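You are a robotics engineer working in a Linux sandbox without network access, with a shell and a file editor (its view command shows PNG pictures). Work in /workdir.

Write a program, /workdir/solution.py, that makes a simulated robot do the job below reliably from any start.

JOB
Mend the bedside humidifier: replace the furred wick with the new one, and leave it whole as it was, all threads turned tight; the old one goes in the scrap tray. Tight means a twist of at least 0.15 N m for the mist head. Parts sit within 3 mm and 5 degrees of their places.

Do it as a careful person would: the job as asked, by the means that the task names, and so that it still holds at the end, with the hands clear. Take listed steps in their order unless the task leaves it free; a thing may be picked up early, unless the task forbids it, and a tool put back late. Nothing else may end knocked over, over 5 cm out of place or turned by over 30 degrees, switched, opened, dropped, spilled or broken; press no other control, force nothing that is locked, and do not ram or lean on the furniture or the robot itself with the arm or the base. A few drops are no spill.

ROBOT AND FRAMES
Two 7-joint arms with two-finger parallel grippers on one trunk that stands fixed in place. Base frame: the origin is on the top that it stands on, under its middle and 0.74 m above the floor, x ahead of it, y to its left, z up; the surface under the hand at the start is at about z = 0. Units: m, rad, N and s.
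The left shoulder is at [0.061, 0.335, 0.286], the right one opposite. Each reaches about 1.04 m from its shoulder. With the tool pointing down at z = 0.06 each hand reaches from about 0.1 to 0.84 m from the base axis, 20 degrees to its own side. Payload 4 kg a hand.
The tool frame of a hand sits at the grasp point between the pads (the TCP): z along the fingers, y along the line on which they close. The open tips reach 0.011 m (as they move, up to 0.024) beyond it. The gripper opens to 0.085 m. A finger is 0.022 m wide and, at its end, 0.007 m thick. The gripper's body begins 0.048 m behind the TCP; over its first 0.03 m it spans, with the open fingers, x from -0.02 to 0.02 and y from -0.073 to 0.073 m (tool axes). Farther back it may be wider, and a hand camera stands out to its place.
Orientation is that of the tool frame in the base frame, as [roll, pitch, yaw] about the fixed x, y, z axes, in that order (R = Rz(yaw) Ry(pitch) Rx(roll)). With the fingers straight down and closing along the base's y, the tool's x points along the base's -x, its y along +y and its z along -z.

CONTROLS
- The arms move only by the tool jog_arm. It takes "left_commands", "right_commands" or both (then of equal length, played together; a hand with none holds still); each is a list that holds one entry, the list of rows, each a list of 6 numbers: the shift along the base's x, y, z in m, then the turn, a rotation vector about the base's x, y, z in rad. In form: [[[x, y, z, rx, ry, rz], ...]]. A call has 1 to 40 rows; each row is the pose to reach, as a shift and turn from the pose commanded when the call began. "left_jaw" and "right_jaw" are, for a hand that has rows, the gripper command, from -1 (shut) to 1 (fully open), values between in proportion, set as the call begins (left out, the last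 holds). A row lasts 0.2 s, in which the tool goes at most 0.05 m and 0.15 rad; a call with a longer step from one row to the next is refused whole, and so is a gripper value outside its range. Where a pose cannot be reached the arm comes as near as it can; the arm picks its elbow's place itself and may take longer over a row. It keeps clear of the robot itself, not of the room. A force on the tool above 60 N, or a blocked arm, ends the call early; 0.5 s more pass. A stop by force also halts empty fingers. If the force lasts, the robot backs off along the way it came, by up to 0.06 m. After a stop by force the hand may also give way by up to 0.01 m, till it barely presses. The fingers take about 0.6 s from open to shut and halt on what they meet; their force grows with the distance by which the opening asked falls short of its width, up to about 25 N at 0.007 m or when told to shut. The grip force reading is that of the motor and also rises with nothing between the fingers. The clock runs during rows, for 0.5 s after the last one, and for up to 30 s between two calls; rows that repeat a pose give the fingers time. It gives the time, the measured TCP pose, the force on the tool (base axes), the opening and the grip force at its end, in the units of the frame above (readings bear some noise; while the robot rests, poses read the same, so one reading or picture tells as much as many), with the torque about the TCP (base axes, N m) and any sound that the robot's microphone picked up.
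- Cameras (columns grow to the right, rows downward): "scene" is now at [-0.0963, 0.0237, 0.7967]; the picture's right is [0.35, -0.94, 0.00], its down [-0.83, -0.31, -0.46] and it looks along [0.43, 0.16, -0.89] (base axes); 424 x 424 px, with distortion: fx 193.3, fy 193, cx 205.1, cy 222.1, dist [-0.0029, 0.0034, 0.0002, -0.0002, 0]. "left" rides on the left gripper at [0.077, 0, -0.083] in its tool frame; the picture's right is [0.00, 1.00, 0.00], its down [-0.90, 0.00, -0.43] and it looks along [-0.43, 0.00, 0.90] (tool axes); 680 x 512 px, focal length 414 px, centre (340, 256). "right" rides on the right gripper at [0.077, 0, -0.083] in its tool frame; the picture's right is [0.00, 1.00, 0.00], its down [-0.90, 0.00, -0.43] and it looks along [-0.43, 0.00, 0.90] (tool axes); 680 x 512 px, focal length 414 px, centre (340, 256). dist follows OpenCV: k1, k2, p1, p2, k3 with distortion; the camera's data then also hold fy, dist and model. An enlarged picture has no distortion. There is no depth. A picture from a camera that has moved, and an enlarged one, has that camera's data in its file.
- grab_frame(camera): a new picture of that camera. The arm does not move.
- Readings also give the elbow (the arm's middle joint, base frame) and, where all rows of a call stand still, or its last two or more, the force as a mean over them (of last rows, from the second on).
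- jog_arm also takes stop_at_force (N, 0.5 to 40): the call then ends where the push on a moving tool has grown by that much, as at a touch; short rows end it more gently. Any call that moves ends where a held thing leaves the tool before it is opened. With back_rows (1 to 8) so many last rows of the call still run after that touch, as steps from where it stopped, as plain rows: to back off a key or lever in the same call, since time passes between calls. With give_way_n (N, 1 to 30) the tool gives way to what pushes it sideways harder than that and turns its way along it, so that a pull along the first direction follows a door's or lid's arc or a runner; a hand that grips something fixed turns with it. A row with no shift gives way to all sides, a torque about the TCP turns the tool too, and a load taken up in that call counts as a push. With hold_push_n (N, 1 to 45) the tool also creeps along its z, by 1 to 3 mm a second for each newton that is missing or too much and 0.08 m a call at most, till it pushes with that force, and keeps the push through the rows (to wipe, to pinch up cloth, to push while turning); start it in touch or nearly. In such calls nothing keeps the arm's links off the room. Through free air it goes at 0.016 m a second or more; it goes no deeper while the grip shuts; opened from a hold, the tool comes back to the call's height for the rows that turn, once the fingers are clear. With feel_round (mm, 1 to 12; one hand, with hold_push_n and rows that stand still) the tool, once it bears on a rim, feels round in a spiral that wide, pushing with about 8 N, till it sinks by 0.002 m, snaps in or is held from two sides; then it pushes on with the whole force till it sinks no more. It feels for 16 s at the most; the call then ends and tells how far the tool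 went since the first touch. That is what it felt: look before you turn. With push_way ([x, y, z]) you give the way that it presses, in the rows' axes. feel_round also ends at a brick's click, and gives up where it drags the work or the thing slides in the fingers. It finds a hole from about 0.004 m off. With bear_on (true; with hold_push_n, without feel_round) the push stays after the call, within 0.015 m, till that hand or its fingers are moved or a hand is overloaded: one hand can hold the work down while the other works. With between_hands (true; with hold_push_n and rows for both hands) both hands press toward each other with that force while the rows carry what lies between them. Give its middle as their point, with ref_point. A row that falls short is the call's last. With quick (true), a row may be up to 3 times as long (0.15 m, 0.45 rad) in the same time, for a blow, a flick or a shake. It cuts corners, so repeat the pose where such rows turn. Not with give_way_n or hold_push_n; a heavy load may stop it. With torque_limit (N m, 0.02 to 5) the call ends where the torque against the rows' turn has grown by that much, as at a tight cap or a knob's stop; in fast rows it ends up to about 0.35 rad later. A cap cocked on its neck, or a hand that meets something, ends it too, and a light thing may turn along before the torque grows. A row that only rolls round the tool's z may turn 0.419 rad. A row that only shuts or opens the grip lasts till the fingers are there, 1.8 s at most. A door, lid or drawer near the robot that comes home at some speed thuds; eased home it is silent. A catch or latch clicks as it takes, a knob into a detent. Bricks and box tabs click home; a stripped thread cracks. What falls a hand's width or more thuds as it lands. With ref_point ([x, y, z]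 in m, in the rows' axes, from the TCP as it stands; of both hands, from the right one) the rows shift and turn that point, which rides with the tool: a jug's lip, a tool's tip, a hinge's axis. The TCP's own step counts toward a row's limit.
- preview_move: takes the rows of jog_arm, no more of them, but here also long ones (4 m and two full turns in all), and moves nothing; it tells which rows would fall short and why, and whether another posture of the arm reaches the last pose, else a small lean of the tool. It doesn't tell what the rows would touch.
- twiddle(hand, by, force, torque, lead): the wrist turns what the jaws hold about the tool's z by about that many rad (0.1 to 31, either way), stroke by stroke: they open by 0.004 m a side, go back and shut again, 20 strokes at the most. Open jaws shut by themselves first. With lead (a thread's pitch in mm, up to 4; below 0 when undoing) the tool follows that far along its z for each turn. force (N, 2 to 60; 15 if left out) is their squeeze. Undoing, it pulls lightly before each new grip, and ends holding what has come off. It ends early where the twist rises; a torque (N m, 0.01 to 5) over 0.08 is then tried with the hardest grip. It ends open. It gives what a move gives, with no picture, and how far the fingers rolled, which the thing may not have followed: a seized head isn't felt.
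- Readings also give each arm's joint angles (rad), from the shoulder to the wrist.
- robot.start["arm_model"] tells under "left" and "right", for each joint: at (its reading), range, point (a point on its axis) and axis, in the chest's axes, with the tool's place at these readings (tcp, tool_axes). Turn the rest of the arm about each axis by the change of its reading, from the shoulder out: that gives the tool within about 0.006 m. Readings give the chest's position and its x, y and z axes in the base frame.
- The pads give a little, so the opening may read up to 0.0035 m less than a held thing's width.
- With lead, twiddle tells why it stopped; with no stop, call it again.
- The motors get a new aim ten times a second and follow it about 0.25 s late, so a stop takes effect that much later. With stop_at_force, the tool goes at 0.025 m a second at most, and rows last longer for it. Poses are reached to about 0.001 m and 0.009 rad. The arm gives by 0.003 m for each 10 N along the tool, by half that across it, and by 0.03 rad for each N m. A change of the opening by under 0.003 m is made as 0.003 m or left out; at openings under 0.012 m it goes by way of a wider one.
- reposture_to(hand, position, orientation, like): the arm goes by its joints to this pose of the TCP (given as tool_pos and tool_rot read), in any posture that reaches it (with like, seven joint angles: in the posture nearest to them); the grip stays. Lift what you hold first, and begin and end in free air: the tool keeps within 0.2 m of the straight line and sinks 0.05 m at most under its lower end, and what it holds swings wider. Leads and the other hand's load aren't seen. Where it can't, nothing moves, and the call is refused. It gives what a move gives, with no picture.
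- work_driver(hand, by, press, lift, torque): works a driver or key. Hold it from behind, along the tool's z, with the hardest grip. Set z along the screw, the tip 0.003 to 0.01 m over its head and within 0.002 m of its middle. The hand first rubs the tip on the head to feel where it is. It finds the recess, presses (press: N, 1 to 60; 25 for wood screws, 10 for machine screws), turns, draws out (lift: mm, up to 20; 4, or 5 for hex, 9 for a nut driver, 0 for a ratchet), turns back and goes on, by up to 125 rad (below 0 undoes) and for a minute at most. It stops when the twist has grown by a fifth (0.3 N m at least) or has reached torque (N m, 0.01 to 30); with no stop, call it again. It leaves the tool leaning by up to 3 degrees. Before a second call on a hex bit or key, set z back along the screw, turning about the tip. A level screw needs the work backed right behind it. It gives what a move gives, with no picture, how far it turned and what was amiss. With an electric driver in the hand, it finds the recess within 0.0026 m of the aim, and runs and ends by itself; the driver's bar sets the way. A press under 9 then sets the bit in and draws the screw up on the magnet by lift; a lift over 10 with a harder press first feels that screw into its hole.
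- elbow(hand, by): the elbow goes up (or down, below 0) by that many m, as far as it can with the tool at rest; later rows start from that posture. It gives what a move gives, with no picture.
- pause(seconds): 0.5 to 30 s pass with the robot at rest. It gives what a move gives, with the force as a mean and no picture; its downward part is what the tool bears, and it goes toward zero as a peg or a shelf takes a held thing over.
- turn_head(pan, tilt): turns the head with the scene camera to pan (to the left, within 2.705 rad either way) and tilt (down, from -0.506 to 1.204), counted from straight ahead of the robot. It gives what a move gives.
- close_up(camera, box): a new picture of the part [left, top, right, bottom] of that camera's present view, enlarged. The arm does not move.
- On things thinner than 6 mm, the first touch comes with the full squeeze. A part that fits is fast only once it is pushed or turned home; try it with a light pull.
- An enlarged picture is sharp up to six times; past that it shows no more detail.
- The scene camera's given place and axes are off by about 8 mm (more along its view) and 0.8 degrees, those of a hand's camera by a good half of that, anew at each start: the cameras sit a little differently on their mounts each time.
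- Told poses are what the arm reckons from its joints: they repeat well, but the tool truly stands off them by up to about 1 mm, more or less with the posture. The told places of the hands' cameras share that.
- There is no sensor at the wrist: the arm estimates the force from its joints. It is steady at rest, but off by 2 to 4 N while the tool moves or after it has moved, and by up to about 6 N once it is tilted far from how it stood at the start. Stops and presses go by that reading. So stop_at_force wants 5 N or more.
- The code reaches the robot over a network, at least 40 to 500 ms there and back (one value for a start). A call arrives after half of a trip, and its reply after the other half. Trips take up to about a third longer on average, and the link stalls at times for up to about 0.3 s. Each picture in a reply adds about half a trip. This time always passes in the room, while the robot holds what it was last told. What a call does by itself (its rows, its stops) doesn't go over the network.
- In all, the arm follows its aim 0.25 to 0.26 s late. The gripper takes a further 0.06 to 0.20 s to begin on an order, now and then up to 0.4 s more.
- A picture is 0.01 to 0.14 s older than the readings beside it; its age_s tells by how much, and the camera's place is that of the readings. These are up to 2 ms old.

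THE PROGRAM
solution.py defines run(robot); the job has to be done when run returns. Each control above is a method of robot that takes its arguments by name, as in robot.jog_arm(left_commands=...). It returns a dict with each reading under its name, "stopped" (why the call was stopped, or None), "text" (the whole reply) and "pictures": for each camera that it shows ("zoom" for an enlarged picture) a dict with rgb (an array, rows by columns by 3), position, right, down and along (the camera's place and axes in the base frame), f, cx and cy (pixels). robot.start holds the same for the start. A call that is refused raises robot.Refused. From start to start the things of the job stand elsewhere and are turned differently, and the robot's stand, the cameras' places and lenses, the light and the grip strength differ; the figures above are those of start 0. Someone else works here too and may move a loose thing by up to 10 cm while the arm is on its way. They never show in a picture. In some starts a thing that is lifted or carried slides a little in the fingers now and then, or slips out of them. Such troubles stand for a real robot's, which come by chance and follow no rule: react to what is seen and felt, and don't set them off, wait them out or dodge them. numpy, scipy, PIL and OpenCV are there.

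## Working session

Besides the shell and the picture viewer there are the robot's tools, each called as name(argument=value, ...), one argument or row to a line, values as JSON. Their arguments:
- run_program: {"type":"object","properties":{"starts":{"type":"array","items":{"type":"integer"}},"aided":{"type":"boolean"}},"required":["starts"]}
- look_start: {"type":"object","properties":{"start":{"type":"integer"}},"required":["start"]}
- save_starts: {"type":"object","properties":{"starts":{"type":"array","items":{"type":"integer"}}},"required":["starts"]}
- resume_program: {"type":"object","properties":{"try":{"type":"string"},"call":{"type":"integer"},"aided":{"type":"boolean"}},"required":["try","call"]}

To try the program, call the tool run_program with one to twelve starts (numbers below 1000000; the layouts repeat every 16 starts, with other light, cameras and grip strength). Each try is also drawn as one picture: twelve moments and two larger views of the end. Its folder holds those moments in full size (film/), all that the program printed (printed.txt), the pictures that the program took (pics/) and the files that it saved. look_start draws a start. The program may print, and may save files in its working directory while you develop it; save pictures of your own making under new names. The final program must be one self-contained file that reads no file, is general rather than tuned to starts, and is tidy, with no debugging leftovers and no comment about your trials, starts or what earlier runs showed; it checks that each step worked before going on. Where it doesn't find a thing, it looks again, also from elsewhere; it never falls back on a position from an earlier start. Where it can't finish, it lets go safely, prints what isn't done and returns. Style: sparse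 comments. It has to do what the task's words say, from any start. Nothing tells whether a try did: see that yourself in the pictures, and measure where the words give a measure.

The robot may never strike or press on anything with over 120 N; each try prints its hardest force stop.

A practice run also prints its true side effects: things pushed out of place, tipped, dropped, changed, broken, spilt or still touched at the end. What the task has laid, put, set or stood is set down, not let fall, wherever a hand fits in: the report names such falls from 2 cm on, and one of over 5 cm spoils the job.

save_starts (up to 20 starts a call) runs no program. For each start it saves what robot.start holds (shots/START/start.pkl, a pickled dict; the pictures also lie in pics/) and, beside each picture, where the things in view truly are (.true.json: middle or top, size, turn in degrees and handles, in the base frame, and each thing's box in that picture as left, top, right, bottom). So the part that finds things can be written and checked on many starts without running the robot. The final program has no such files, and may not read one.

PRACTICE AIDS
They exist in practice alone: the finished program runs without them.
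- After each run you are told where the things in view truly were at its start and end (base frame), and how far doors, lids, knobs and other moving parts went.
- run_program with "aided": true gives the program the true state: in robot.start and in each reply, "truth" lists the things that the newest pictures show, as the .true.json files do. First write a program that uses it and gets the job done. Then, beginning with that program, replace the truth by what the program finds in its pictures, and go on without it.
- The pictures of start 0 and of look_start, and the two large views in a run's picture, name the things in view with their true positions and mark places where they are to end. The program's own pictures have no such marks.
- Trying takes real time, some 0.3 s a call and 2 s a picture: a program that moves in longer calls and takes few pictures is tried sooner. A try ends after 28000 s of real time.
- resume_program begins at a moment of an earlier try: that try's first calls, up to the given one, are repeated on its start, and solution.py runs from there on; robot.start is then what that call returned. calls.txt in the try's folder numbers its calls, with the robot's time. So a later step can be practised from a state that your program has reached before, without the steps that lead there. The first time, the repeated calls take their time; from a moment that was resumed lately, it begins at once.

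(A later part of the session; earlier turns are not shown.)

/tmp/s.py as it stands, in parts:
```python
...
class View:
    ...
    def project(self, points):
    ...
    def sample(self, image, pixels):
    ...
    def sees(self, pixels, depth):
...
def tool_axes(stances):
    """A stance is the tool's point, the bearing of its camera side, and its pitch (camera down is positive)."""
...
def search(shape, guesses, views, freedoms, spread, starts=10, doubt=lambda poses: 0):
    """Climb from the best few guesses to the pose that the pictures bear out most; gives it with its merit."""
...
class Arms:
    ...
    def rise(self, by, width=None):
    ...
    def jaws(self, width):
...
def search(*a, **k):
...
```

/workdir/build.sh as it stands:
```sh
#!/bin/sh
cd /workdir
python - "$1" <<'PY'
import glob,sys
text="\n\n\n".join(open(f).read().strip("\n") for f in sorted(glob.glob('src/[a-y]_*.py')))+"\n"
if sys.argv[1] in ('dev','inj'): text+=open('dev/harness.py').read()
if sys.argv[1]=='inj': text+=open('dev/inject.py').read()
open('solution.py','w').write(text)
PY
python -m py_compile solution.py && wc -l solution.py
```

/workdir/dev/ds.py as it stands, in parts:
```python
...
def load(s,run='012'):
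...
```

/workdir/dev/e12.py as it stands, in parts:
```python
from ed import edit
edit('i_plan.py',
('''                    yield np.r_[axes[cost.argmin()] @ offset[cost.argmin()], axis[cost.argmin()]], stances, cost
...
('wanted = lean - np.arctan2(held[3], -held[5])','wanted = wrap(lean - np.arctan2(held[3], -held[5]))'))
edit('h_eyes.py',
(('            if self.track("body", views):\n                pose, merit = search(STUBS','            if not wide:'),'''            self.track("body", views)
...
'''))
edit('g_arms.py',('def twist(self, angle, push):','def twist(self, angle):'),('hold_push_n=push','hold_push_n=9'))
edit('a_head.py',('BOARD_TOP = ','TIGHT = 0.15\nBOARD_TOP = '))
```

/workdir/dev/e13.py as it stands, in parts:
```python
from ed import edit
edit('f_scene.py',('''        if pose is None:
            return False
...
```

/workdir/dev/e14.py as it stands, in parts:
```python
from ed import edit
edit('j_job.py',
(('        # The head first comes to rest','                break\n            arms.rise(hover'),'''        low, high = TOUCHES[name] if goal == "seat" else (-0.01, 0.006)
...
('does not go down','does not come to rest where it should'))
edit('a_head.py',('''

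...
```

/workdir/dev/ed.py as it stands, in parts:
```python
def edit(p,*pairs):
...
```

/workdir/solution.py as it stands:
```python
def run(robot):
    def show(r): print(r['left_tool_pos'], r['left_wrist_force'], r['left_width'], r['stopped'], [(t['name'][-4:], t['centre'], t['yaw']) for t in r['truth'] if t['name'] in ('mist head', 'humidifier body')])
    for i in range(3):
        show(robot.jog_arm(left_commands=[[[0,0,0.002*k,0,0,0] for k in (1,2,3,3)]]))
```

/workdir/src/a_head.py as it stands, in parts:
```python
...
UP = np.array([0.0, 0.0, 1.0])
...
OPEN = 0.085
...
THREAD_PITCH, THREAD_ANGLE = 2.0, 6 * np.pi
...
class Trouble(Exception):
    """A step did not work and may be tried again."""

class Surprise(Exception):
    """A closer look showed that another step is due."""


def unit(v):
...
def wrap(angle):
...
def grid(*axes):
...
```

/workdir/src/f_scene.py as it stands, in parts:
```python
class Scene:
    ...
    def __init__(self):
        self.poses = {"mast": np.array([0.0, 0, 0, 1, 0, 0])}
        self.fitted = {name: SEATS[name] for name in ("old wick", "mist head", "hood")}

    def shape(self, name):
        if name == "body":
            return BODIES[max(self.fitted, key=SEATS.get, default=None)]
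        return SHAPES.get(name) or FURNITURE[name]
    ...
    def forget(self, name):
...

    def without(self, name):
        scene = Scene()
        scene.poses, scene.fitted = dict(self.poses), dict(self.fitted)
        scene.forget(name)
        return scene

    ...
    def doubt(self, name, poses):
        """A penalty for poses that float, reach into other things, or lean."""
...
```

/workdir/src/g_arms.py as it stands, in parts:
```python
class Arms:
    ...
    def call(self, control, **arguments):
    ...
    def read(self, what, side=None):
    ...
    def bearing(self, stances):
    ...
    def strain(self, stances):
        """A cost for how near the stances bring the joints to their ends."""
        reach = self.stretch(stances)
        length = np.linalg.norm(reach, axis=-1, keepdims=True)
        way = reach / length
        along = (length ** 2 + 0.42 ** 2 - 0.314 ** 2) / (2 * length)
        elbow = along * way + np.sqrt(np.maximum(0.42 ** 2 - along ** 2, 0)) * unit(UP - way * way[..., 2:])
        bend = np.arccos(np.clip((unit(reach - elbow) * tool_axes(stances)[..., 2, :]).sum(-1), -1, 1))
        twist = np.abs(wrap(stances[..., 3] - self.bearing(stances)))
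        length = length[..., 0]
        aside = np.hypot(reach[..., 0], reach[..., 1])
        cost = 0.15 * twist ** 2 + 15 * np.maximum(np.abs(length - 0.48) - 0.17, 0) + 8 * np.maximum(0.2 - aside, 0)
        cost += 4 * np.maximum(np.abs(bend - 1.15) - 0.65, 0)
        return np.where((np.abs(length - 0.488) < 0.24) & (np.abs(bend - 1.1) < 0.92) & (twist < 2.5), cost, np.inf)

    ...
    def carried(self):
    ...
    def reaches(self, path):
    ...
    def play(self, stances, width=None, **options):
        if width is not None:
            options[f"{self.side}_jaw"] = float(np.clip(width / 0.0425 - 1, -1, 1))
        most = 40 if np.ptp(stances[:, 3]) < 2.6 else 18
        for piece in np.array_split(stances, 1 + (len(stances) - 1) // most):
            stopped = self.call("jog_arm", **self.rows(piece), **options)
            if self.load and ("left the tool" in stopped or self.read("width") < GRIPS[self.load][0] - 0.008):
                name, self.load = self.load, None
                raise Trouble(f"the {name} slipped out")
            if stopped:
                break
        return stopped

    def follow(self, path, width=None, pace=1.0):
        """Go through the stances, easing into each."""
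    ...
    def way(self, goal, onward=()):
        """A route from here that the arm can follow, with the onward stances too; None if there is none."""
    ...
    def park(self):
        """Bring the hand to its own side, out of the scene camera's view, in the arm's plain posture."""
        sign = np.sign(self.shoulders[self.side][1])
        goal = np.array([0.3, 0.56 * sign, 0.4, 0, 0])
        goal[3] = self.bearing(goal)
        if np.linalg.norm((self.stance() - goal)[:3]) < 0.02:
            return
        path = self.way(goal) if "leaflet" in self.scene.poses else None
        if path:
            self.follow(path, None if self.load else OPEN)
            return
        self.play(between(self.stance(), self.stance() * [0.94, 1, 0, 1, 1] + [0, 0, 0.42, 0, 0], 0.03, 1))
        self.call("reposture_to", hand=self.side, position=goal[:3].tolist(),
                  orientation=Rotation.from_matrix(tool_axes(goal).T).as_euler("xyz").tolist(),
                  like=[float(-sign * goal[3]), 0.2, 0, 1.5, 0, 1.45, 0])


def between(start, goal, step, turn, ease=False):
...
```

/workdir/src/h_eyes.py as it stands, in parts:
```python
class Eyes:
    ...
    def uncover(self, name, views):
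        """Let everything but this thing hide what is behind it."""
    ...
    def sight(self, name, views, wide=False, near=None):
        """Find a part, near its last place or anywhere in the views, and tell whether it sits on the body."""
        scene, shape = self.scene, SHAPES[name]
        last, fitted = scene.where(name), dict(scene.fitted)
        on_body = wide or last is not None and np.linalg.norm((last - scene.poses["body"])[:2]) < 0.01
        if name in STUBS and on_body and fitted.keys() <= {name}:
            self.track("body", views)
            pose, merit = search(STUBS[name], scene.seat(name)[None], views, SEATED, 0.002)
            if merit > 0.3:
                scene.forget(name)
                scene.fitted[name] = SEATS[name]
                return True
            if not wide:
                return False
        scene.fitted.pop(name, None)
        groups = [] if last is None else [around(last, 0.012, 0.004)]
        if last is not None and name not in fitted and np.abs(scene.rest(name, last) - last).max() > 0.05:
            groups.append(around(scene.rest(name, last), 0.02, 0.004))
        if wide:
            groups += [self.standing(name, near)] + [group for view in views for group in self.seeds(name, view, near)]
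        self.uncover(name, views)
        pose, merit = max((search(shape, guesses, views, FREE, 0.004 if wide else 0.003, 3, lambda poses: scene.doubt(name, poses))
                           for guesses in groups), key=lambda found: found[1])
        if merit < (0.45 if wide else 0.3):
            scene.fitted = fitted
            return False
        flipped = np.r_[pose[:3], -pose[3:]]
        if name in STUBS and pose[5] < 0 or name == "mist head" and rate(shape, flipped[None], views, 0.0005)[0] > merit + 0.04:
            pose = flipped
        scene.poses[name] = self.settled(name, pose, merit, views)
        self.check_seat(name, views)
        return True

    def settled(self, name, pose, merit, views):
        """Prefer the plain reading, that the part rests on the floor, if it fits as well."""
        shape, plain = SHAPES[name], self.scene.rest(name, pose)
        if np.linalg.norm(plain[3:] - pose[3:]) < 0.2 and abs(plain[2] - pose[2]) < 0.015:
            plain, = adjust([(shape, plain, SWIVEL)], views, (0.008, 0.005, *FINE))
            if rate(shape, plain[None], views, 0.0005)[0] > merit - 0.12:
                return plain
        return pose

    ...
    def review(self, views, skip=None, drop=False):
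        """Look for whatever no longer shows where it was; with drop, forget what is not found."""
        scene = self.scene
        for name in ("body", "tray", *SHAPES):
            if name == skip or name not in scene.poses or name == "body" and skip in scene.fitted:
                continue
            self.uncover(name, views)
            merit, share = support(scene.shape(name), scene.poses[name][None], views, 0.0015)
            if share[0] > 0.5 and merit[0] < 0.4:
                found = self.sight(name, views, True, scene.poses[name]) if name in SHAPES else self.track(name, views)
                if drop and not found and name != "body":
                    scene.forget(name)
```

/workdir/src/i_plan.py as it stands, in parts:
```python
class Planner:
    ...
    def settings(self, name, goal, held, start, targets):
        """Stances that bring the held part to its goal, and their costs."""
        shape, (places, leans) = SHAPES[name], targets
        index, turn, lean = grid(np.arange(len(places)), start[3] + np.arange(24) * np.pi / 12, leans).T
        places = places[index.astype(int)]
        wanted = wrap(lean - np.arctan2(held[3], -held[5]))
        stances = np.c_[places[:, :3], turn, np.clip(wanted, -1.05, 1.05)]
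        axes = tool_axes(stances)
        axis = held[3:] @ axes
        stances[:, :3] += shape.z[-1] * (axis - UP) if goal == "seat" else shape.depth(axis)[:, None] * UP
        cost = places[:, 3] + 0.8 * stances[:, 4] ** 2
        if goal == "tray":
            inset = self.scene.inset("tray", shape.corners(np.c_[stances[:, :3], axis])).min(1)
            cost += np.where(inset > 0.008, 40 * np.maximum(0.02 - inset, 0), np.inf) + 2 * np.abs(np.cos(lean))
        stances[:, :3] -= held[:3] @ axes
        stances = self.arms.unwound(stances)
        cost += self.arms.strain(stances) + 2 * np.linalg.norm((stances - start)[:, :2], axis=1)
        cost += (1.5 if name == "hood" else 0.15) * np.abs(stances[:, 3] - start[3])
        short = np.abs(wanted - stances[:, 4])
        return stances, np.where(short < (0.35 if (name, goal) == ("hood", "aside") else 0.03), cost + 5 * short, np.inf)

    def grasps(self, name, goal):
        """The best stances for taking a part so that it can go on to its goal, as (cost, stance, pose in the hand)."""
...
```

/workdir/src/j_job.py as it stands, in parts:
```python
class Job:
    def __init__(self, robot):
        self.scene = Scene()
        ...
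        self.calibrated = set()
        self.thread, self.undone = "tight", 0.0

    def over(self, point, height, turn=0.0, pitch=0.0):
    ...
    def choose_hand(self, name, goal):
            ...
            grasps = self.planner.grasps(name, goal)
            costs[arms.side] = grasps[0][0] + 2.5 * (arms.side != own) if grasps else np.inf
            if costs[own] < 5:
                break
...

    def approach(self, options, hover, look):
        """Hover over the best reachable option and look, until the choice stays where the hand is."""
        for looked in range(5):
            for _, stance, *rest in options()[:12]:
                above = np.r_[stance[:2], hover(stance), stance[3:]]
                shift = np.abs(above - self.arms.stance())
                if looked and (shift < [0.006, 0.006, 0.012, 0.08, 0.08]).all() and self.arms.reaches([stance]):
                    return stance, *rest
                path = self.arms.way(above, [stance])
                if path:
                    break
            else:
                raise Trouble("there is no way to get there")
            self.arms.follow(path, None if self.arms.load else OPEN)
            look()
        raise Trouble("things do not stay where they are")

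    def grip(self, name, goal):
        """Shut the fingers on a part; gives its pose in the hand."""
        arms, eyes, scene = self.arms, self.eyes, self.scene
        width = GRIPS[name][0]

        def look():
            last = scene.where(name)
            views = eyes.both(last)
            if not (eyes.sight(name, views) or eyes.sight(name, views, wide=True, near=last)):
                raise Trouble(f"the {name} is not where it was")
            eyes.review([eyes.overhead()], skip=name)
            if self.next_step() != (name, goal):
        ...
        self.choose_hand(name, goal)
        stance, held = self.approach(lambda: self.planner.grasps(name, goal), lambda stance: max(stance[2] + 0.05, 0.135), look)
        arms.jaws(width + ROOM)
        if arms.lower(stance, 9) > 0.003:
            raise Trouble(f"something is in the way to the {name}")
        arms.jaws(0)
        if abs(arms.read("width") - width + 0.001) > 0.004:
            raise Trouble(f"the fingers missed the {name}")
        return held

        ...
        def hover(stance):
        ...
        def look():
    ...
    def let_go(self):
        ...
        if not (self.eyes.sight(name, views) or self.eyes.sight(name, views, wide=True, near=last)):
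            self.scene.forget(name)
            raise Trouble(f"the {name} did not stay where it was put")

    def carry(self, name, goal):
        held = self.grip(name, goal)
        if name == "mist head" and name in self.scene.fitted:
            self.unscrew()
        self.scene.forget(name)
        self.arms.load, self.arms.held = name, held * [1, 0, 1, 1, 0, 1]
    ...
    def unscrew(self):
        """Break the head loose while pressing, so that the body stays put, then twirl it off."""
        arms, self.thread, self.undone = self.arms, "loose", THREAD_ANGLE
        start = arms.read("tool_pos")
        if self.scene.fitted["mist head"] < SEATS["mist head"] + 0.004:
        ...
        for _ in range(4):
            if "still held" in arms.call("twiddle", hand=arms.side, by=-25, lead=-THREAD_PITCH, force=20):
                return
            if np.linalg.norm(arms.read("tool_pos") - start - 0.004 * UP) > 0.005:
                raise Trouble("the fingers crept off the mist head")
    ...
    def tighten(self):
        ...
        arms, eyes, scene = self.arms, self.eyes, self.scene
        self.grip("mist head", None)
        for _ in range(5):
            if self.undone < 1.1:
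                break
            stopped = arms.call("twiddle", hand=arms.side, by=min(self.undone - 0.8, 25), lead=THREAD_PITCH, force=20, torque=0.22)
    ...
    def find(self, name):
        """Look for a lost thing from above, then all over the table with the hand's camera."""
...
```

```bash
cd /workdir && awk '$1>279 && $1<390' runs/018_start16/log.txt | cut -c1-230; python - <<'E'
import pickle
s=pickle.load(open('/workdir/runs/018_start16/snap.pkl','rb'))
for k in s[0][::3]: print(k['t'],k['side'],k['now'][k['side']+'_joint angles'],k['now'][k['side']+'_tool_pos'])
for side in ('left','right'): print(s[2]['arm_model'][side]['range'])
E
```

```text
 279.7   #98 jog_ l 5 {left_jaw: -1.0} [360.9 234.3 212.8] F [-0.8 -0.5  0.8] Tz -0.13 w 0.0 g 23.3   
 279.7 TROUBLE put the old wick slipped out
 279.7 TROUBLE carry the old wick slipped out
 279.7 BACK_OFF left
 279.7 SURVEY left
 285.1   #100 jog_ l 21 {left_jaw: 1.0} [299.9 559.4 399.3] F [ 0.3  0.5 -1.1] Tz -0.05 w 0.0851 g 0.2   
 285.1  [18] track body () [] True [0.82] err [-0.1  0.5]  0.0s
 285.1 FIND old wick left
 285.1  [20] track body () [] True [0.81] err [-0.1  0.4]  0.0s
 285.1  [19] sight old wick () ['wide'] True [0.81, 0.69, 0.68] err [-0.3  1.   0. ] tilt 90/90  1.5s
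 285.1 CARRY old wick tray left
 285.1  grasps old wick tray left 9 3.49 az/pitch [94.4 29.8] held [-0.9  0.  20.3] 3.7s
 285.1  grasps old wick tray left 9 3.49 az/pitch [94.4 29.8] held [-0.9  0.  20.3] 3.6s
 299.6   #104 jog_ l 22 {left_jaw: 1.0} [318.3 309.5 135.1] F [-1.5  0.7 -0.5] Tz 0.02 w 0.0851 g 0.1   
 299.6  [21] sight old wick () [] True [0.85] err [-0.3  0.9  0. ] tilt 90/90  0.3s
 299.6  grasps old wick tray left 6 3.39 az/pitch [94.2 29.8] held [-0.9  0.  20.3] 3.4s
 306.0   #109 jog_ l 5 {left_jaw: -0.06} [318.5 309.5 135.3] F [-1.4  0.2 -0.7] Tz 0.12 w 0.0405 g 0.0   
 311.8   #110 jog_ l 26 {stop_at_force: 9} [317.8 309.8  38.1] F [-0.8 -0.7 -0.3] Tz -0.01 w 0.0405 g 0.1   
 313.5   #111 jog_ l 5 {left_jaw: -1.0} [317.8 309.8  38.1] F [-0.8 -0.8 -0.3] Tz -0.01 w 0.0216 g 31.0   
 313.5 PUT tray left
 313.5  placings 10 0.98 [401.  385.8  55.2] az/pitch [49.4 14.3] 0.1s
 317.4   #113 jog_ l 15 {} [401.2 386.  150.9] F [-0.2 -0.9  0.1] Tz -0.01 w 0.0216 g 31.4   
 317.4  [22] in_hand old wick () [] None [0.73] err [0.  0.5 0.8] tilt 74/106  0.2s
 317.4  [23] track tray () [] True [0.92] err [-0.7  0.7]  0.1s
 317.4  placings 10 0.64 [402.6 387.5  54.8] az/pitch [49.4 14.9] 0.1s
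 325.0   #118 jog_ l 28 {stop_at_force: 7} [403.8 388.7  50.4] F [2.  1.  4.6] Tz -0.17 w 0.0216 g 30.2   
 327.1   #119 jog_ l 5 {left_jaw: -0.06} [402.3 387.7  48. ] F [ 1.   0.1 -0.7] Tz -0.1 w 0.0405 g 0.0   
 329.0   #120 jog_ l 6 {} [402.4 387.9 134.9] F [ 0.6  0.7 -1. ] Tz -0.33 w 0.0405 g 0.0   
 329.0  [24] sight old wick () [] True [0.85, 0.76] err [0.6 1.2 0. ] tilt 90/90  0.4s
 329.0 CARRY new wick seat left
 329.0  grasps new wick seat left 6 1.59 az/pitch [-10.8   0. ] held [ 0.   0.  53.3] 0.7s
 329.0  grasps new wick seat left 6 1.59 az/pitch [-10.8   0. ] held [ 0.   0.  53.3] 0.7s
 329.0   preview left hand would fall short: row 6, 7 (row 6: joint 1 at its end (1 is at the shoulder); short by 0.043 m and 0.105 rad; another posture of the arm reaches the l
 336.7   #125 jog_ l 22 {left_jaw: 1.0} [381.  123.3 320.2] F [-0.6 -0.6  0. ] Tz -0.28 w 0.0851 g 0.0   
 341.6   #126 jog_ l 21 {left_jaw: 1.0} [105.1  77.3 156. ] F [-0.5  1.6 -0.3] Tz 0.0 w 0.0851 g 0.1   
 341.6  [25] sight new wick () [] True [0.67] err [0.6 0.1 0. ] tilt 0/0  0.3s
 341.6  grasps new wick seat left 6 1.44 az/pitch [-10.9   0. ] held [ 0.   0.  53.3] 0.7s
 345.1   #131 jog_ l 5 {left_jaw: -0.06} [104.8  77.4 156.1] F [-0.8  1.2 -0.3] Tz -0.05 w 0.0396 g 0.0   
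 348.9   #132 jog_ l 16 {stop_at_force: 9} [106.4  75.4 106. ] F [0.6 0.5 1. ] Tz 0.07 w 0.0396 g 0.1   
 350.6   #133 jog_ l 5 {left_jaw: -1.0} [106.4  75.4 106.1] F [0.5 0.5 1.3] Tz 0.07 w 0.0216 g 30.5   
 350.6 PUT seat left
 350.6 INJECT move body [-79.3  24.8   0. ]
 350.6  placings 10 1.06 [258.6 186.3 128.3] az/pitch [-11.   0.] 0.0s
 354.0   #135 jog_ l 13 {} [258.3 186.4 212.2] F [-1.1 -0.6  0.6] Tz -0.07 w 0.0216 g 30.6   
 354.0  [26] in_hand new wick () [] None [0.64] err [-0.1  0.4 -0.1] tilt 0/0  0.2s
 354.0  [27] track body () [] True [0.69, -0.0] err [0.1 0.1]  0.5s
 354.0  placings 10 0.57 [337.7 161.3 128.3] az/pitch [-10.9   0. ] 0.1s
 357.1   #140 jog_ l 4 {} [338.4 161.  212. ] F [-1.  -0.3 -0.1] Tz -0.05 w 0.0216 g 30.1   
 357.1  [28] in_hand new wick () [] None [0.59] err [ 0.9  0.2 -0.2] tilt 0/0  0.2s
 357.1  [29] track body () [] True [0.65] err [-0.1  0.1]  0.1s
 357.1  placings 10 0.41 [337.7 161.1 128.2] az/pitch [-11.   0.] 0.1s
 364.0   #145 jog_ l 26 {stop_at_force: 7} [337.5 160.7 128.1] F [-0.3 -0.4  0.7] Tz -0.14 w 0.0216 g 30.7 stopped in row 25 (left hand): the force on the tool changed by as muc  
 365.9   #146 jog_ l 5 {left_jaw: -0.06} [337.6 160.7 128.1] F [-0.1 -0.4  0. ] Tz -0.14 w 0.0405 g 0.1   
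 367.5   #147 jog_ l 4 {} [337.  161.2 177.9] F [ 0.2 -0.8 -0.2] Tz -0.18 w 0.0405 g 0.1   
 367.5  [31] track body () [] True [0.64] err [0.1 0.1]  0.1s
 367.5  [30] sight new wick () [] True [0.64, 0.6] err [1.1 1.1 0. ] tilt 0/0 fitted 0.2s
 367.5 CARRY mist head seat left
 367.5  grasps mist head seat left 6 1.15 az/pitch [-41.   0.] held [ 0.   0.  13.8] 0.4s
 367.5  grasps mist head seat left 6 1.15 az/pitch [-41.   0.] held [ 0.   0.  13.8] 0.4s
 367.5   preview left hand would fall short: row 4 (row 4: joint 1 at its end (1 is at the shoulder); short by 0.071 m and 0.0 rad; another posture of the arm reaches the last p
 367.5   preview left hand would fall short: row 8 (row 8: joint 1 at its end (1 is at the shoulder); short by 0.071 m and 0.0 rad; another posture of the arm reaches the last p
 367.5   preview left hand would fall short: row 4 (row 4: joint 1 at its end (1 is at the shoulder); short by 0.071 m and 0.017 rad; another posture of the arm reaches the last
 367.5   preview left hand would fall short: row 8 (row 8: joint 1 at its end (1 is at the shoulder); short by 0.071 m and 0.017 rad; another posture of the arm reaches the last
 367.5   preview left hand would fall short: row 5 (row 5: joint 1 at its end (1 is at the shoulder); short by 0.071 m and 0.0 rad; another posture of the arm reaches the last p
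 367.5   preview left hand would fall short: row 9 (row 9: joint 1 at its end (1 is at the shoulder); short by 0.071 m and 0.0 rad; another posture of the arm reaches the last p
 367.5   preview left hand would fall short: row 2, 3, 4 (row 2: joint 1 at its end (1 is at the shoulder); short by 0.013 m and 0.052 rad; another posture of the arm reaches th
 367.5   preview left hand would fall short: row 5, 6, 7, 8 (row 5: joint 1 at its end (1 is at the shoulder); short by 0.01 m and 0.017 rad; another posture of the arm reaches 
 367.5   preview left hand would fall short: row 2, 3, 4 (row 2: joint 1 at its end (1 is at the shoulder); short by 0.005 m and 0.017 rad; another posture of the arm reaches th
 367.5   preview left hand would fall short: row 5, 6, 7, 8 (row 5: joint 1 at its end (1 is at the shoulder); short by 0.005 m and 0.017 rad; another posture of the arm reaches
 367.5   preview left hand would fall short: row 2, 3, 4 (row 2: joint 1 at its end (1 is at the shoulder); short by 0.018 m and 0.122 rad; another posture of the arm reaches th
 367.5   preview left hand would fall short: row 5, 6, 7, 8 (row 5: joint 1 at its end (1 is at the shoulder); short by 0.013 m and 0.07 rad; another posture of the arm reaches 
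 367.5 TROUBLE carry there is no way to get there
 367.5 BACK_OFF left
 372.0   #162 jog_ l 3 {} [337.1 160.7 210.5] F [-0.4 -0.3 -0.7] Tz -0.17 w 0.0405 g 0.1   
 372.0 SURVEY left
 377.4   #164 jog_ l 23 {left_jaw: 1.0} [299.9 560.5 399.9] F [ 0.2 -0.5  0.7] Tz -0.07 w 0.0847 g 0.1   
 377.4  [32] track body () [] True [0.76] err [-0.2  0.3]  0.0s
 377.4  [34] track body () [] True [0.76] err [-0.2  0.3]  0.0s
 377.4  [33] sight new wick () ['wide'] True [0.76, 0.51] err [0.8 1.3 0. ] tilt 0/0 fitted 0.0s
 377.4 CARRY mist head seat left
 377.4  grasps mist head seat left 6 1.26 az/pitch [-46.8   0. ] held [ 0.   0.  13.8] 0.4s
 377.4  grasps mist head seat left 6 1.26 az/pitch [-46.8   0. ] held [ 0.   0.  13.8] 0.4s
 385.3   #167 jog_ l 29 {left_jaw: 1.0} [365.3  45.3 134.6] F [ 0.4 -0.7  0.4] Tz 0.0 w 0.0847 g 0.1   
 385.3  [35] sight mist head () [] True [0.81] err [ 0.  -0.2  0. ] tilt 0/0  0.3s
 385.3  grasps mist head seat left 6 1.11 az/pitch [-46.6   0. ] held [ 0.   0.  13.8] 0.4s
 385.3   preview left hand would fall short: row 1 (row 1: joint 1 at its end (1 is at the shoulder); short by 0.071 m and 0.0 rad; another posture of the arm reaches the last p
 385.3   preview left hand would fall short: row 3 (row 3: joint 1 at its end (1 is at the shoulder); short by 0.068 m and 0.0 rad; another posture of the arm reaches the last p
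 385.3   preview left hand would fall short: row 7 (row 7: joint 1 at its end (1 is at the shoulder); short by 0.071 m and 0.0 rad; another posture of the arm reaches the last p
 385.3   preview left hand would fall short: row 3 (row 3: joint 1 at its end (1 is at the shoulder); short by 0.071 m and 0.017 rad; another posture of the arm reaches the last
 385.3   preview left hand would fall short: row 8 (row 8: joint 1 at its end (1 is at the shoulder); short by 0.065 m and 0.0 rad; another posture of the arm reaches the last p
 385.3   preview left hand would fall short: row 3 (row 3: joint 1 at its end (1 is at the shoulder); short by 0.077 m and 0.0 rad; another posture of the arm reaches the last p
 385.3   preview left hand would fall short: row 7 (row 7: joint 1 at its end (1 is at the shoulder); short by 0.068 m and 0.0 rad; another posture of the arm reaches the last p
 385.3   preview left hand would fall short: row 2, 3 (row 2: joint 1 at its end (1 is at the shoulder); short by 0.001 m and 0.122 rad; another posture of the arm reaches the l
 385.3   preview left hand would fall short: row 4, 5, 6, 7 (row 4: joint 1 at its end (1 is at the shoulder); short by 0.011 m and 0.035 rad; another posture of the arm reaches
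 385.3   preview left hand would fall short: row 2, 3 (row 2: joint 1 at its end (1 is at the shoulder); short by 0.001 m and 0.227 rad; another posture of the arm reaches the l
 385.3   preview left hand would fall short: row 4, 5, 6, 7 (row 4: joint 1 at its end (1 is at the shoulder); short by 0.007 m and 0.017 rad; another posture of the arm reaches
 385.3   preview left hand would fall short: row 2, 3 (row 2: joint 1 at its end (1 is at the shoulder); short by 0.002 m and 0.262 rad; another posture of the arm reaches the l
 385.3   preview left hand would fall short: row 5, 6, 7, 8 (row 5: joint 1 at its end (1 is at the shoulder); short by 0.013 m and 0.087 rad; another posture of the arm reaches
 385.3 TROUBLE carry there is no way to get there
 385.3 BACK_OFF left
19.6 right [-0.744, 0.042, 0.026, 1.517, 0.0, 1.581, 0.003] [0.3002, -0.5604, 0.4003]
44.8 left [-0.269, 0.269, -1.002, 1.951, 0.258, 1.059, -0.272] [0.3368, 0.1564, 0.2302]
67.8 left [-1.087, 0.054, -0.342, 1.51, 0.021, 1.58, -0.009] [0.3002, 0.5602, 0.3998]
67.8 left [-1.087, 0.054, -0.342, 1.51, 0.021, 1.58, -0.009] [0.3002, 0.5602, 0.3998]
101.0 left [-0.339, 0.569, -0.855, 1.894, 0.539, 0.918, -0.485] [0.4462, 0.2299, 0.1464]
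241.0 left [1.07, 0.487, 0.461, 1.883, -0.295, 0.834, 0.487] [0.3652, 0.0459, 0.1353]
285.1 left [1.286, -0.656, 1.166, 1.543, 0.616, 1.836, -0.782] [0.2999, 0.5594, 0.3993]
299.6 left [1.745, -0.618, 1.972, 2.363, 0.089, 0.627, -1.454] [0.3183, 0.3095, 0.1351]
329.0 left [2.093, -0.752, 2.026, 1.918, 0.522, 1.098, -1.157] [0.4024, 0.3879, 0.1349]
354.0 left [2.257, -0.391, 1.302, 2.25, 0.443, 1.045, -1.018] [0.2583, 0.1864, 0.2122]
367.5 left [2.665, -0.529, 1.787, 2.107, 0.616, 1.011, -1.018] [0.337, 0.1612, 0.1779]
377.4 left [1.274, -0.637, 1.182, 1.543, 0.604, 1.824, -0.759] [0.2999, 0.5605, 0.3999]
396.8 left [1.286, -0.649, 1.175, 1.538, 0.611, 1.836, -0.764] [0.3004, 0.5602, 0.4005]
404.8 left [3.06, -0.948, 1.731, 1.897, 1.004, 1.253, -0.846] [0.3645, 0.0452, 0.135]
416.1 left [1.292, -0.665, 1.155, 1.543, 0.623, 1.845, -0.785] [0.3001, 0.5601, 0.3999]
435.2 left [1.299, -0.67, 1.145, 1.545, 0.634, 1.85, -0.798] [0.3005, 0.5596, 0.4001]
454.6 left [1.279, -0.648, 1.168, 1.543, 0.613, 1.833, -0.773] [0.2999, 0.5603, 0.4004]
462.5 left [3.061, -0.969, 1.71, 1.89, 1.019, 1.281, -0.866] [0.3654, 0.0448, 0.1349]
473.8 left [1.279, -0.649, 1.173, 1.543, 0.611, 1.831, -0.764] [0.2999, 0.5608, 0.3993]
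493.0 left [1.29, -0.667, 1.15, 1.545, 0.627, 1.843, -0.791] [0.3002, 0.5601, 0.4001]
[[-3.05433, 3.05433], [-2.19911, 2.19911], [-3.05433, 3.05433], [0.03491, 2.53073], [-3.05433, 3.05433], [-2.04204, 2.04204], [-3.05433, 3.05433]]
[[-3.05433, 3.05433], [-2.19911, 2.19911], [-3.05433, 3.05433], [0.03491, 2.53073], [-3.05433, 3.05433], [-2.04204, 2.04204], [-3.05433, 3.05433]]
```

```bash
cd /workdir && cp -r src /tmp/src_before_todo && awk '$1>505 && $1<560' runs/018_start26/log.txt | cut -c1-200; awk '$1>200 && $1<290' runs/018_start30/log.txt | cut -c1-200
```

```text
 509.5   #133 jog_ l 30 {left_jaw: 1.0} [300.  560.9 399.6] F [-0.8 -1.5  1.3] Tz 0.02 w 0.0848 g 0.0   
 509.5  [54] track body () [] True [0.8] err [ 0.1 -0.8]  0.0s
 509.5  [56] track body () [] True [0.8] err [ 0.1 -0.8]  0.0s
 509.5  [55] sight old wick () ['wide'] True [0.8, 0.6, 0.59] err [  3.5   1.7 -12. ] tilt 90/73  1.6s
 509.5 CARRY old wick tray left
 509.5  grasps old wick tray left 6 1.38 az/pitch [-9.3  0. ] held [ 0.5  0.  18.8] 1.2s
 509.5  grasps old wick tray left 6 1.38 az/pitch [-9.3  0. ] held [ 0.5  0.  18.8] 1.1s
 519.4   #136 jog_ l 26 {left_jaw: 1.0} [335.4 116.3 134.5] F [-0.4 -2.4 -0.5] Tz 0.34 w 0.0848 g 0.0   
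 519.4  [57] sight old wick () [] True [0.61] err [ 3.5 -0.1 -4.4] tilt 84/73  0.3s
 519.4  grasps old wick tray left 6 1.08 az/pitch [-11.3   0. ] held [ 1.5 -0.  18.7] 1.4s
 523.2   #141 jog_ l 5 {left_jaw: -0.06} [335.4 116.2 134.7] F [-1.2  0.1 -1.6] Tz 0.36 w 0.0405 g 0.0   
 528.3   #142 jog_ l 23 {stop_at_force: 9} [334.2 115.   52.2] F [ 0.4 -1.6 -1.6] Tz 0.11 w 0.0405 g 0.0   
 529.9   #143 jog_ l 5 {left_jaw: -1.0} [334.2 115.2  52.2] F [ 0.2 -1.2 -1.7] Tz 0.0 w 0.0216 g 23.5   
 529.9 PUT tray left
 529.9  placings 10 0.57 [309.8 120.5  46.6] az/pitch [-56.1   9.7] 0.1s
 533.6   #145 jog_ l 15 {} [309.5 120.9 142.1] F [-1.4 -1.3  1.1] Tz 0.25 w 0.0216 g 23.5   
 533.6  [58] in_hand old wick () [] None [0.77] err [-0.1 -0.5 -0.6] tilt 98/82  0.2s
 533.6  [59] track tray () [] True [0.78] err [-0.8 -1. ]  0.1s
 533.6  placings 10 1.24 [314.4 116.9  41.4] az/pitch [-56.3  21.6] 0.5s
 536.6   #150 jog_ l 6 {} [314.7 116.6 137.4] F [-0.1 -2.   0.5] Tz 0.19 w 0.0216 g 24.0   
 536.6  [60] in_hand old wick () [] None [0.74] err [-0.3 -0.9  0.2] tilt 86/94  0.2s
 536.6  [61] track tray () [] True [0.73] err [-0.4 -2.5]  0.1s
 536.6  placings 10 1.60 [319.7 120.   47.5] az/pitch [-11.4  33.1] 0.7s
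 541.1   #155 jog_ l 12 {} [319.4 120.6 143.5] F [-2.3 -4.2 -2.2] Tz -0.17 w 0.0216 g 24.0   
 541.1  [62] in_hand old wick () [] None [0.78] err [ 0.3 -1.  -0.2] tilt 74/106  0.2s
 541.1  [63] track tray () [] True [0.81] err [-0.8 -2.4]  0.1s
 541.1  placings 10 1.22 [316.8 120.7  41.3] az/pitch [-11.1  21.6] 0.5s
 544.2   #160 jog_ l 6 {} [317.2 120.  136.7] F [-0.5 -2.6 -1.6] Tz 0.1 w 0.0216 g 24.0   
 544.2  [64] in_hand old wick () [] None [0.77] err [ 0.3 -1.  -0.3] tilt 86/94  0.2s
 544.2  [65] track tray () [] True [0.8] err [ 0.8 -2.6]  0.1s
 544.2  placings 10 1.49 [321.2 119.9  47.1] az/pitch [-11.   33.1] 0.7s
 547.4   #165 jog_ l 6 {} [321.4 119.7 143.4] F [ 1.2 -4.4 -1.5] Tz -0.01 w 0.0216 g 23.9   
 547.4  [66] in_hand old wick () [] None [0.74] err [ 0.3 -1.   0.2] tilt 75/106  0.2s
 547.4  [67] track tray () [] True [0.81] err [-1.5 -2.3]  0.1s
 547.4 TROUBLE put things do not stay where they are
 547.4 TROUBLE carry things do not stay where they are
 547.4 BACK_OFF left
 547.4 PUT aside left
 547.4  placings 0  0.0s
 547.4 TROUBLE put there is no way to get there
 553.5   MOVED furred wick [ -1.   0. -97.  -2.  -3.]
 553.5   #169 jog_ l 35 {stop_at_force: 7} [320.5 119.9  46.1] F [-0.3 -1.3 -1.3] Tz 0.09 w 0.0216 g 23.6 stopped in row 24 (left hand): the force on the tool changed by as muc  
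 554.9   #170 jog_ l 16 {stop_at_force: 7} [322.1 119.9  44.1] F [ 0.5 -4.1 -2.3] Tz 0.08 w 0.0216 g 23.3 stopped in row 4 (left hand): the force on the tool changed by as much  
 556.5   MOVED furred wick [ -2.   0.  -8.  -7. -11.]
 556.5   #171 jog_ l 5 {left_jaw: -0.06} [322.1 119.9  44. ] F [ 0.5 -4.1 -2.2] Tz 0.09 w 0.0405 g 0.1   
 558.4   #172 jog_ l 7 {} [321.9 120.1 135.7] F [ 1.  -3.1 -3.6] Tz -0.1 w 0.0405 g 0.1   
 558.4  [68] sight old wick () [] True [0.83, 0.72] err [ 0.8 -0.7  0. ] tilt 90/90  0.5s
 200.4   #58 jog_ l 6 {} [570.9 112.3 161. ] F [-0.7 -1.5 -0.1] Tz -0.01 w 0.0422 g 35.0   
 200.4 INJECT slip mist head [570.9 112.3 147.2]
 201.6   #59 jog_ l 3 {left_jaw: 0.51} [580.2 121.8 159.9] F [ 1.  -0.8  0.2] Tz -0.02 w 0.0647 g 0.0   
 203.5   #60 jog_ l 5 {left_jaw: -1.0} [580.4 121.9 160.6] F [ 0.9 -0.6  0.4] Tz 0.01 w 0.0 g 27.7   
 203.5 TROUBLE put the mist head slipped out
 203.5 TROUBLE carry the mist head slipped out
 203.5 BACK_OFF left
 204.9   #61 jog_ l 4 {} [580.5 122.2 209.8] F [ 0.6 -0.7 -1. ] Tz 0.0 w 0.0 g 27.9   
 204.9 SURVEY left
 211.4   #63 jog_ l 29 {left_jaw: 1.0} [299.7 559.8 399.6] F [ 0.7 -1.4 -0.4] Tz 0.07 w 0.0848 g 0.0   
 211.4  [8] track body () [] True [0.61] err [ 1.  -1.2]  0.0s
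 211.4  [10] track body () [] True [0.61] err [ 1.  -1.2]  0.0s
 211.4  [9] sight old wick () ['wide'] False [0.61, 0.42, 0.31] [566.  106.8  75. ] fitted 1.2s
 211.4 FIND mist head left
 211.4  [12] track body () [] True [0.66] err [ 1.1 -1.2]  0.0s
 211.4  [11] sight mist head () ['wide'] True [0.81, 0.66, 0.55] err [ 7.3 -0.2 -5.9] tilt 4/0  0.7s
 211.4 CARRY mist head aside left
 211.4  grasps mist head aside left 6 1.67 az/pitch [13.1  0. ] held [-0.3 -0.  14.5] 0.3s
 211.4  grasps mist head aside left 6 1.67 az/pitch [13.1  0. ] held [-0.3 -0.  14.5] 0.3s
 220.4   #67 jog_ l 28 {left_jaw: 1.0} [573.  107.7 169.7] F [ 0.9 -1.2  0.6] Tz 0.12 w 0.0848 g 0.1   
 220.4  [13] sight mist head () [] True [0.88, -0.75] err [ 1.7 -0.7  0.4] tilt 0/0 fitted 0.3s
 220.4  grasps mist head aside left 3 1.57 az/pitch [13.3  0. ] held [ 0.   0.  13.8] 0.1s
 222.8   #72 jog_ l 4 {left_jaw: 1.0} [566.5 107.2 176. ] F [ 1.7 -1.2 -0.1] Tz -0.02 w 0.0848 g 0.1   
 222.8  [14] sight mist head () [] True [0.87] err [ 1.6 -0.8  0.3] tilt 0/0 fitted 0.2s
 222.8  grasps mist head aside left 3 1.57 az/pitch [13.3  0. ] held [ 0.   0.  13.8] 0.1s
 225.1   #77 jog_ l 5 {left_jaw: 0.46} [566.6 107.1 175.7] F [0.7 0.9 0.1] Tz 0.06 w 0.062 g 0.1   
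 229.1   #78 jog_ l 17 {stop_at_force: 9} [566.5 107.1 124.6] F [1.1 0.1 0.6] Tz 0.02 w 0.062 g 0.0   
 230.6   #79 jog_ l 5 {left_jaw: -1.0} [566.2 107.8 124.8] F [ 0.8 -0.6 -0.5] Tz 0.03 w 0.0439 g 34.4   
 230.6 UNSCREW left
 230.6    REST rel 174.0 body -142.0
 264.7   MOVED humidifier body [  1.   0.   0. 156.   0.]
 264.7   #80 twid l 0 {by: -25, lead: -2.0, force: 20} [566.6 106.9 131.2] F [ 0.1 -0.9 -0.6] Tz -0.01 w 0.0439 g 34.0 it has come off its thread and is still held -5.952 
 264.7 PUT aside left
 264.7  placings 10 1.22 [657.8 194.2  40.8] az/pitch [8. 0.] 0.1s
 269.1   #82 jog_ l 18 {} [615.4 152.6 161. ] F [ 0.7 -1.2  0. ] Tz -0.11 w 0.0439 g 34.9   
 273.2   #83 jog_ l 18 {} [656.6 193.6 140.5] F [0.2 0.  0.4] Tz -0.06 w 0.0439 g 34.8   
 273.2  [15] in_hand mist head () [] None [0.74] err [ 1.1 -0.6  0. ] tilt 1/0  0.2s
 273.2  placings 10 0.50 [656.2 194.4  41.6] az/pitch [ 8.3 -0.2] 0.1s
 280.0   #88 jog_ l 28 {stop_at_force: 7} [656.4 195.1  41.8] F [ 0.5 -0.4  1.7] Tz 0.03 w 0.0439 g 34.9 stopped in row 28 (left hand): the force on the tool changed by as muc  
 281.6   #89 jog_ l 5 {left_jaw: 0.46} [656.5 195.1  41.8] F [ 0.7 -0.4  1.1] Tz 0.03 w 0.062 g 0.1   
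 283.5   #90 jog_ l 7 {} [656.7 195.2 135.2] F [ 2.9 -0.6  0. ] Tz 0.04 w 0.062 g 0.1   
 283.5  [16] sight mist head () [] True [0.85] err [ 1.9 -1.3  0. ] tilt 0/0  0.2s
 283.5 CARRY old wick tray left
 283.5  grasps old wick tray left 21 2.96 az/pitch [53.3 44.7] held [31.7  0.  44.8] 2.8s
 283.5 INJECT move body [-7.4 55.4  0. ]
 283.5  grasps old wick tray left 21 2.95 az/pitch [53.3 44.7] held [31.7  0.  44.8] 2.7s
```

```bash
cd /workdir/dev && cat > e15.py <<'E'
from ed import edit
edit('a_head.py',
('''class Surprise(Exception):''','''class NoWay(Trouble):
    """This hand cannot get there."""


class Surprise(Exception):'''))
edit('f_scene.py',
('''        self.fitted = {name: SEATS[name] for name in ("old wick", "mist head", "hood")}

    def shape''','''        self.fitted = {name: SEATS[name] for name in ("old wick", "mist head", "hood")}
        self.last_seen = {}
        self.mistaken = []

    def shape'''),
('''    def without(self, name):''','''    def lose(self, name, pose):
        self.last_seen[name] = pose
        self.forget(name)

    def distrust(self, name, pose):
        """A penalty for finding a part where it was sought in vain before."""
        return 0.25 * sum(other == name and np.linalg.norm((place - pose)[:2]) < 0.04 for other, place in self.mistaken)

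    def without(self, name):'''))
edit('g_arms.py',
(('''        elbow = along * way''','''        length = length[..., 0]'''),
'''        elbow = along * way + np.sqrt(np.maximum(0.42 ** 2 - along ** 2, 0)) * unit(UP - way * way[..., 2:])
        forearm, (x, y, z) = unit(reach - elbow), np.moveaxis(tool_axes(stances), -2, 0)
        bend, hinge = np.arccos(np.clip((forearm * z).sum(-1), -1, 1)), unit(np.cross(forearm, z))
        roll = np.arccos(np.clip((hinge * unit(np.cross(UP, way))).sum(-1), -1, 1))
        twist = np.maximum(np.abs(wrap(stances[..., 3] - self.bearing(stances))), np.arccos(np.clip(-(hinge * y).sum(-1), -1, 1)))
'''),
('''        cost += 4 * np.maximum(np.abs(bend - 1.15) - 0.65, 0)
''','''        cost += 4 * np.maximum(np.abs(bend - 1.15) - 0.65, 0) + 4 * np.maximum(roll - 1.6, 0)
'''),
('''        most = 40 if np.ptp(stances[:, 3]) < 2.6 else 18''','''        most = 40 if np.ptp(stances[:, 3:], axis=0).sum() < 2.6 else 18'''),
('''                name, self.load = self.load, None
                raise''','''                name, pose, self.load = self.load, self.carried(), None
                self.scene.lose(name, pose)
                raise'''),
(('''        if np.linalg.norm((self.stance() - goal)[:3]) < 0.02:''','''        self.call("reposture_to"'''),
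'''        if np.linalg.norm((self.stance() - goal)[:3]) > 0.02:
            path = self.way(goal) if "leaflet" in self.scene.poses else None
            if path:
                self.follow(path, None if self.load else OPEN)
            else:
                self.play(between(self.stance(), self.stance() * [0.94, 1, 0, 1, 1] + [0, 0, 0.42, 0, 0], 0.03, 1))
        if np.linalg.norm((self.stance() - goal)[:3]) < 0.02 and abs(self.read("joint angles")[2]) < 0.3:
            return
'''))
edit('h_eyes.py',
('''            if merit > 0.3:
                scene.forget(name)
                scene.fitted''','''            if merit > 0.3 and self.neck_light(views) > (0.25 if name == "new wick" else -0.1):
                scene.forget(name)
                scene.fitted'''),
(('''        pose, merit = max((search(shape, guesses''','''        flipped = '''),
'''        finds = [search(shape, guesses, views, FREE, 0.004 if wide else 0.003, 3, lambda poses: scene.doubt(name, poses))
                 for guesses in groups]
        finds = [(pose, merit) for pose, merit in finds if merit > (0.45 + scene.distrust(name, pose) if wide else 0.3)]
        if not finds:
            scene.fitted = fitted
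            return False
        likely = scene.last_seen.get(name, scene.poses["body"]) if last is None else last
        pose, merit = max(finds, key=lambda find: find[1] - 0.4 * np.linalg.norm((find[0] - likely)[:2]) - scene.distrust(name, find[0]))
'''),
('''    def settled(self''','''    def neck_light(self, views):
        """How much lighter the neck's opening shows than its rim; an empty one is dark."""
        foot, contrasts = self.scene.poses["body"][:3], []
        self.uncover("body", views)
        for view in views:
            facing = np.arctan2(*(view.eye - foot)[1::-1])
            opening = grid([0.008], np.arange(16) * np.pi / 8, (0.093, 0.098, 0.103, 0.107))
            rim = grid([0.015], facing + np.linspace(-1.3, 1.3, 15), [0.091])
            lights = []
            for r, a, z in (opening.T, rim.T):
                pixels, depth = view.project(foot + np.c_[r * np.cos(a), r * np.sin(a), z])
                lights.append(view.sample(view.tone[..., 2], pixels[view.sees(pixels, depth - 0.01)]))
            if len(lights[0]) > 0.7 * len(opening) and len(lights[1]) > 0.3 * len(rim):
                contrasts.append(np.percentile(lights[0], 25) - np.median(lights[1]))
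        return np.mean(contrasts) if contrasts else np.inf

    def settled(self'''),
('''                    scene.forget(name)
''' if False else '''                if drop and not found and name != "body":
                    scene.forget(name)''','''                if drop and not found and name != "body":
                    scene.lose(name, scene.poses[name])'''))
edit('i_plan.py',
('''        stances = np.c_[places[:, :3], turn, np.clip(wanted, -1.05, 1.05)]''','''        most = 1.6 if name == "hood" else 1.05
        stances = np.c_[places[:, :3], turn, np.clip(wanted, -most, most)]'''),
('''        cost += (1.5 if name == "hood" else 0.15) *''','''        cost += (1.5 if name == "hood" and held[5] < -0.95 else 0.15) *'''))
edit('j_job.py',
('''        self.thread, self.undone = "tight", 0.0
''','''        self.stuck = None
        self.thread, self.undone = "tight", 0.0
'''),
('''2.5 * (arms.side != own) if grasps''','''2.5 * (arms.side != own) + 8 * (arms.side == self.stuck) if grasps'''),
(('''    def approach(self''','''    def grip(self'''),
'''    def approach(self, options, hover, look):
        """Hover over the best reachable option and look, until the choice stays where the hand is."""
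        arms, looks, parked = self.arms, 0, False
        while True:
            choices = options()[:12]
            for _, stance, *rest in choices:
                above = np.r_[stance[:2], hover(stance), stance[3:]]
                if looks and (np.abs(above - arms.stance()) < [0.006, 0.006, 0.012, 0.08, 0.08]).all() and arms.reaches([stance]):
                    return stance, *rest
                path = arms.way(above, [stance])
                if path:
                    break
            else:
                if parked or not choices:
                    raise NoWay("there is no way to get there")
                arms.park()
                looks, parked = 0, True
                continue
            arms.follow(path, None if arms.load else OPEN)
            if looks == 3:
                return stance, *rest
            look()
            looks += 1

'''),
('''                raise Trouble(f"the {name} is not where it was")
            eyes.review''','''                self.dismiss(name)
                raise Trouble(f"the {name} is not where it was")
            eyes.review'''),
('''        stance, held = self.approach(lambda: self.planner.grasps(name, goal), lambda stance: max(stance[2] + 0.05, 0.135), look)
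''','''        try:
            stance, held = self.approach(lambda: self.planner.grasps(name, goal), lambda stance: max(stance[2] + 0.05, 0.135), look)
        except NoWay:
            self.stuck = arms.side
            self.dismiss(name)
            raise
        self.stuck = None
'''),
('''    def grip(self, name, goal):''','''    def dismiss(self, name):
        """Doubt that a loose part lies where it seemed to."""
        if name in self.scene.poses:
            self.scene.mistaken.append((name, self.scene.poses.pop(name)))

    def grip(self, name, goal):'''),
('''            self.scene.forget(name)
            raise Trouble(f"the {name} did not stay''','''            self.scene.lose(name, last)
            raise Trouble(f"the {name} did not stay'''),
('''        if name == "mist head" and name in self.scene.fitted:
            self.unscrew()
''','''        if name == "mist head" and name in self.scene.fitted and self.thread != "free":
            self.unscrew()
'''),
('''        arms, self.thread, self.undone = self.arms, "loose", THREAD_ANGLE
''','''        arms, self.thread = self.arms, "engaged"
'''),
('''lead=-THREAD_PITCH, force=20):
                return''','''lead=-THREAD_PITCH, force=20):
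                self.thread = "free"
                return'''),
('''        self.grip("mist head", None)
''','''        self.grip("mist head", None)
        self.undone = THREAD_ANGLE if self.thread == "free" else 2 * THREAD_ANGLE
        self.thread = "engaged"
'''))
E
grep -n "undone" ../src/j_job.py
```

```text
9:        self.thread, self.undone = "tight", 0.0
148:        arms, self.thread, self.undone = self.arms, "loose", THREAD_ANGLE
165:            if self.undone < 1.1:
167:            stopped = arms.call("twiddle", hand=arms.side, by=min(self.undone - 0.8, 25), lead=THREAD_PITCH, force=20, torque=0.22)
168:            self.undone = 0.0 if "rose to the torque" in stopped else self.undone - arms.now["fingers rolled"]
175:            self.undone = 2 * THREAD_ANGLE
186:        step, self.undone = np.clip(self.undone - 0.1, 0, 1) / 5, 0.0
```

```bash
cd /workdir/dev && python - <<'E'
s=open('e15.py').read()
s=s[:s.index("('''        self.grip(\"mist head\", None)")]
s+='''(("""        self.grip("mist head", None)""","""        arms.jaws(GRIPS["mist head"][0] + ROOM)
        arms.rise(0.05)"""),
"""        self.grip("mist head", None)
        undone = THREAD_ANGLE if self.thread == "free" else 2 * THREAD_ANGLE
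        self.thread = "engaged"
        for _ in range(5):
            if undone < 1.1:
                break
            stopped = arms.call("twiddle", hand=arms.side, by=min(undone - 0.8, 25), lead=THREAD_PITCH, force=20, torque=0.22)
            undone = 0.0 if "rose to the torque" in stopped else undone - arms.now["fingers rolled"]
        twist = self.turn_home(undone)
"""),
("""            self.undone = 2 * THREAD_ANGLE
""",""),
("def turn_home(self):","def turn_home(self, undone):"),
("step, self.undone = np.clip(self.undone - 0.1, 0, 1) / 5, 0.0","step = np.clip(undone - 0.1, 0, 1) / 5"),
('self.thread, self.undone = "tight", 0.0','self.thread = "tight"'))
'''
open('e15.py','w').write(s)
E
python e15.py && cd .. && ./build.sh inj && python dev/snap.py 018_start17:24 018_start20:25,28 018_start26:13,20,55 018_start25:19
```

```text
1692 solution.py
018_start17[24] sight new wick () ['wide'] True [0.84, 0.62, 0.61, 0.41, 0.39] err [1.9 0.4 0. ] tilt 0/0  1.6s
018_start20[25] sight new wick (True,) [] True [0.87, 0.57, 0.56, 0.43, 0.27] err [-0.7 -0.8  0. ] tilt 0/0  0.7s
018_start20[28] sight new wick () ['wide'] True [0.83, 0.56, 0.43, 0.37, 0.31] err [-0.7 -0.7  0. ] tilt 0/0  1.7s
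018_start26[13] sight old wick () ['wide'] True [0.85, 0.59, 0.59, 0.49, 0.38] err [  8.6   0.9 -12. ] tilt 90/73  1.5s
018_start26[20] sight old wick () ['wide'] True [0.8, 0.6, 0.6, 0.46, 0.38] err [  3.6   1.7 -12. ] tilt 90/73  1.5s
018_start26[55] sight old wick () ['wide'] True [0.8, 0.6, 0.59, 0.46, 0.37] err [  3.5   1.7 -12. ] tilt 90/73  1.5s
018_start25[19] sight old wick () ['wide'] True [0.75, 0.59, 0.58, 0.57, 0.56] err [-1.4 -0.3  0. ] tilt 90/90  1.4s
```

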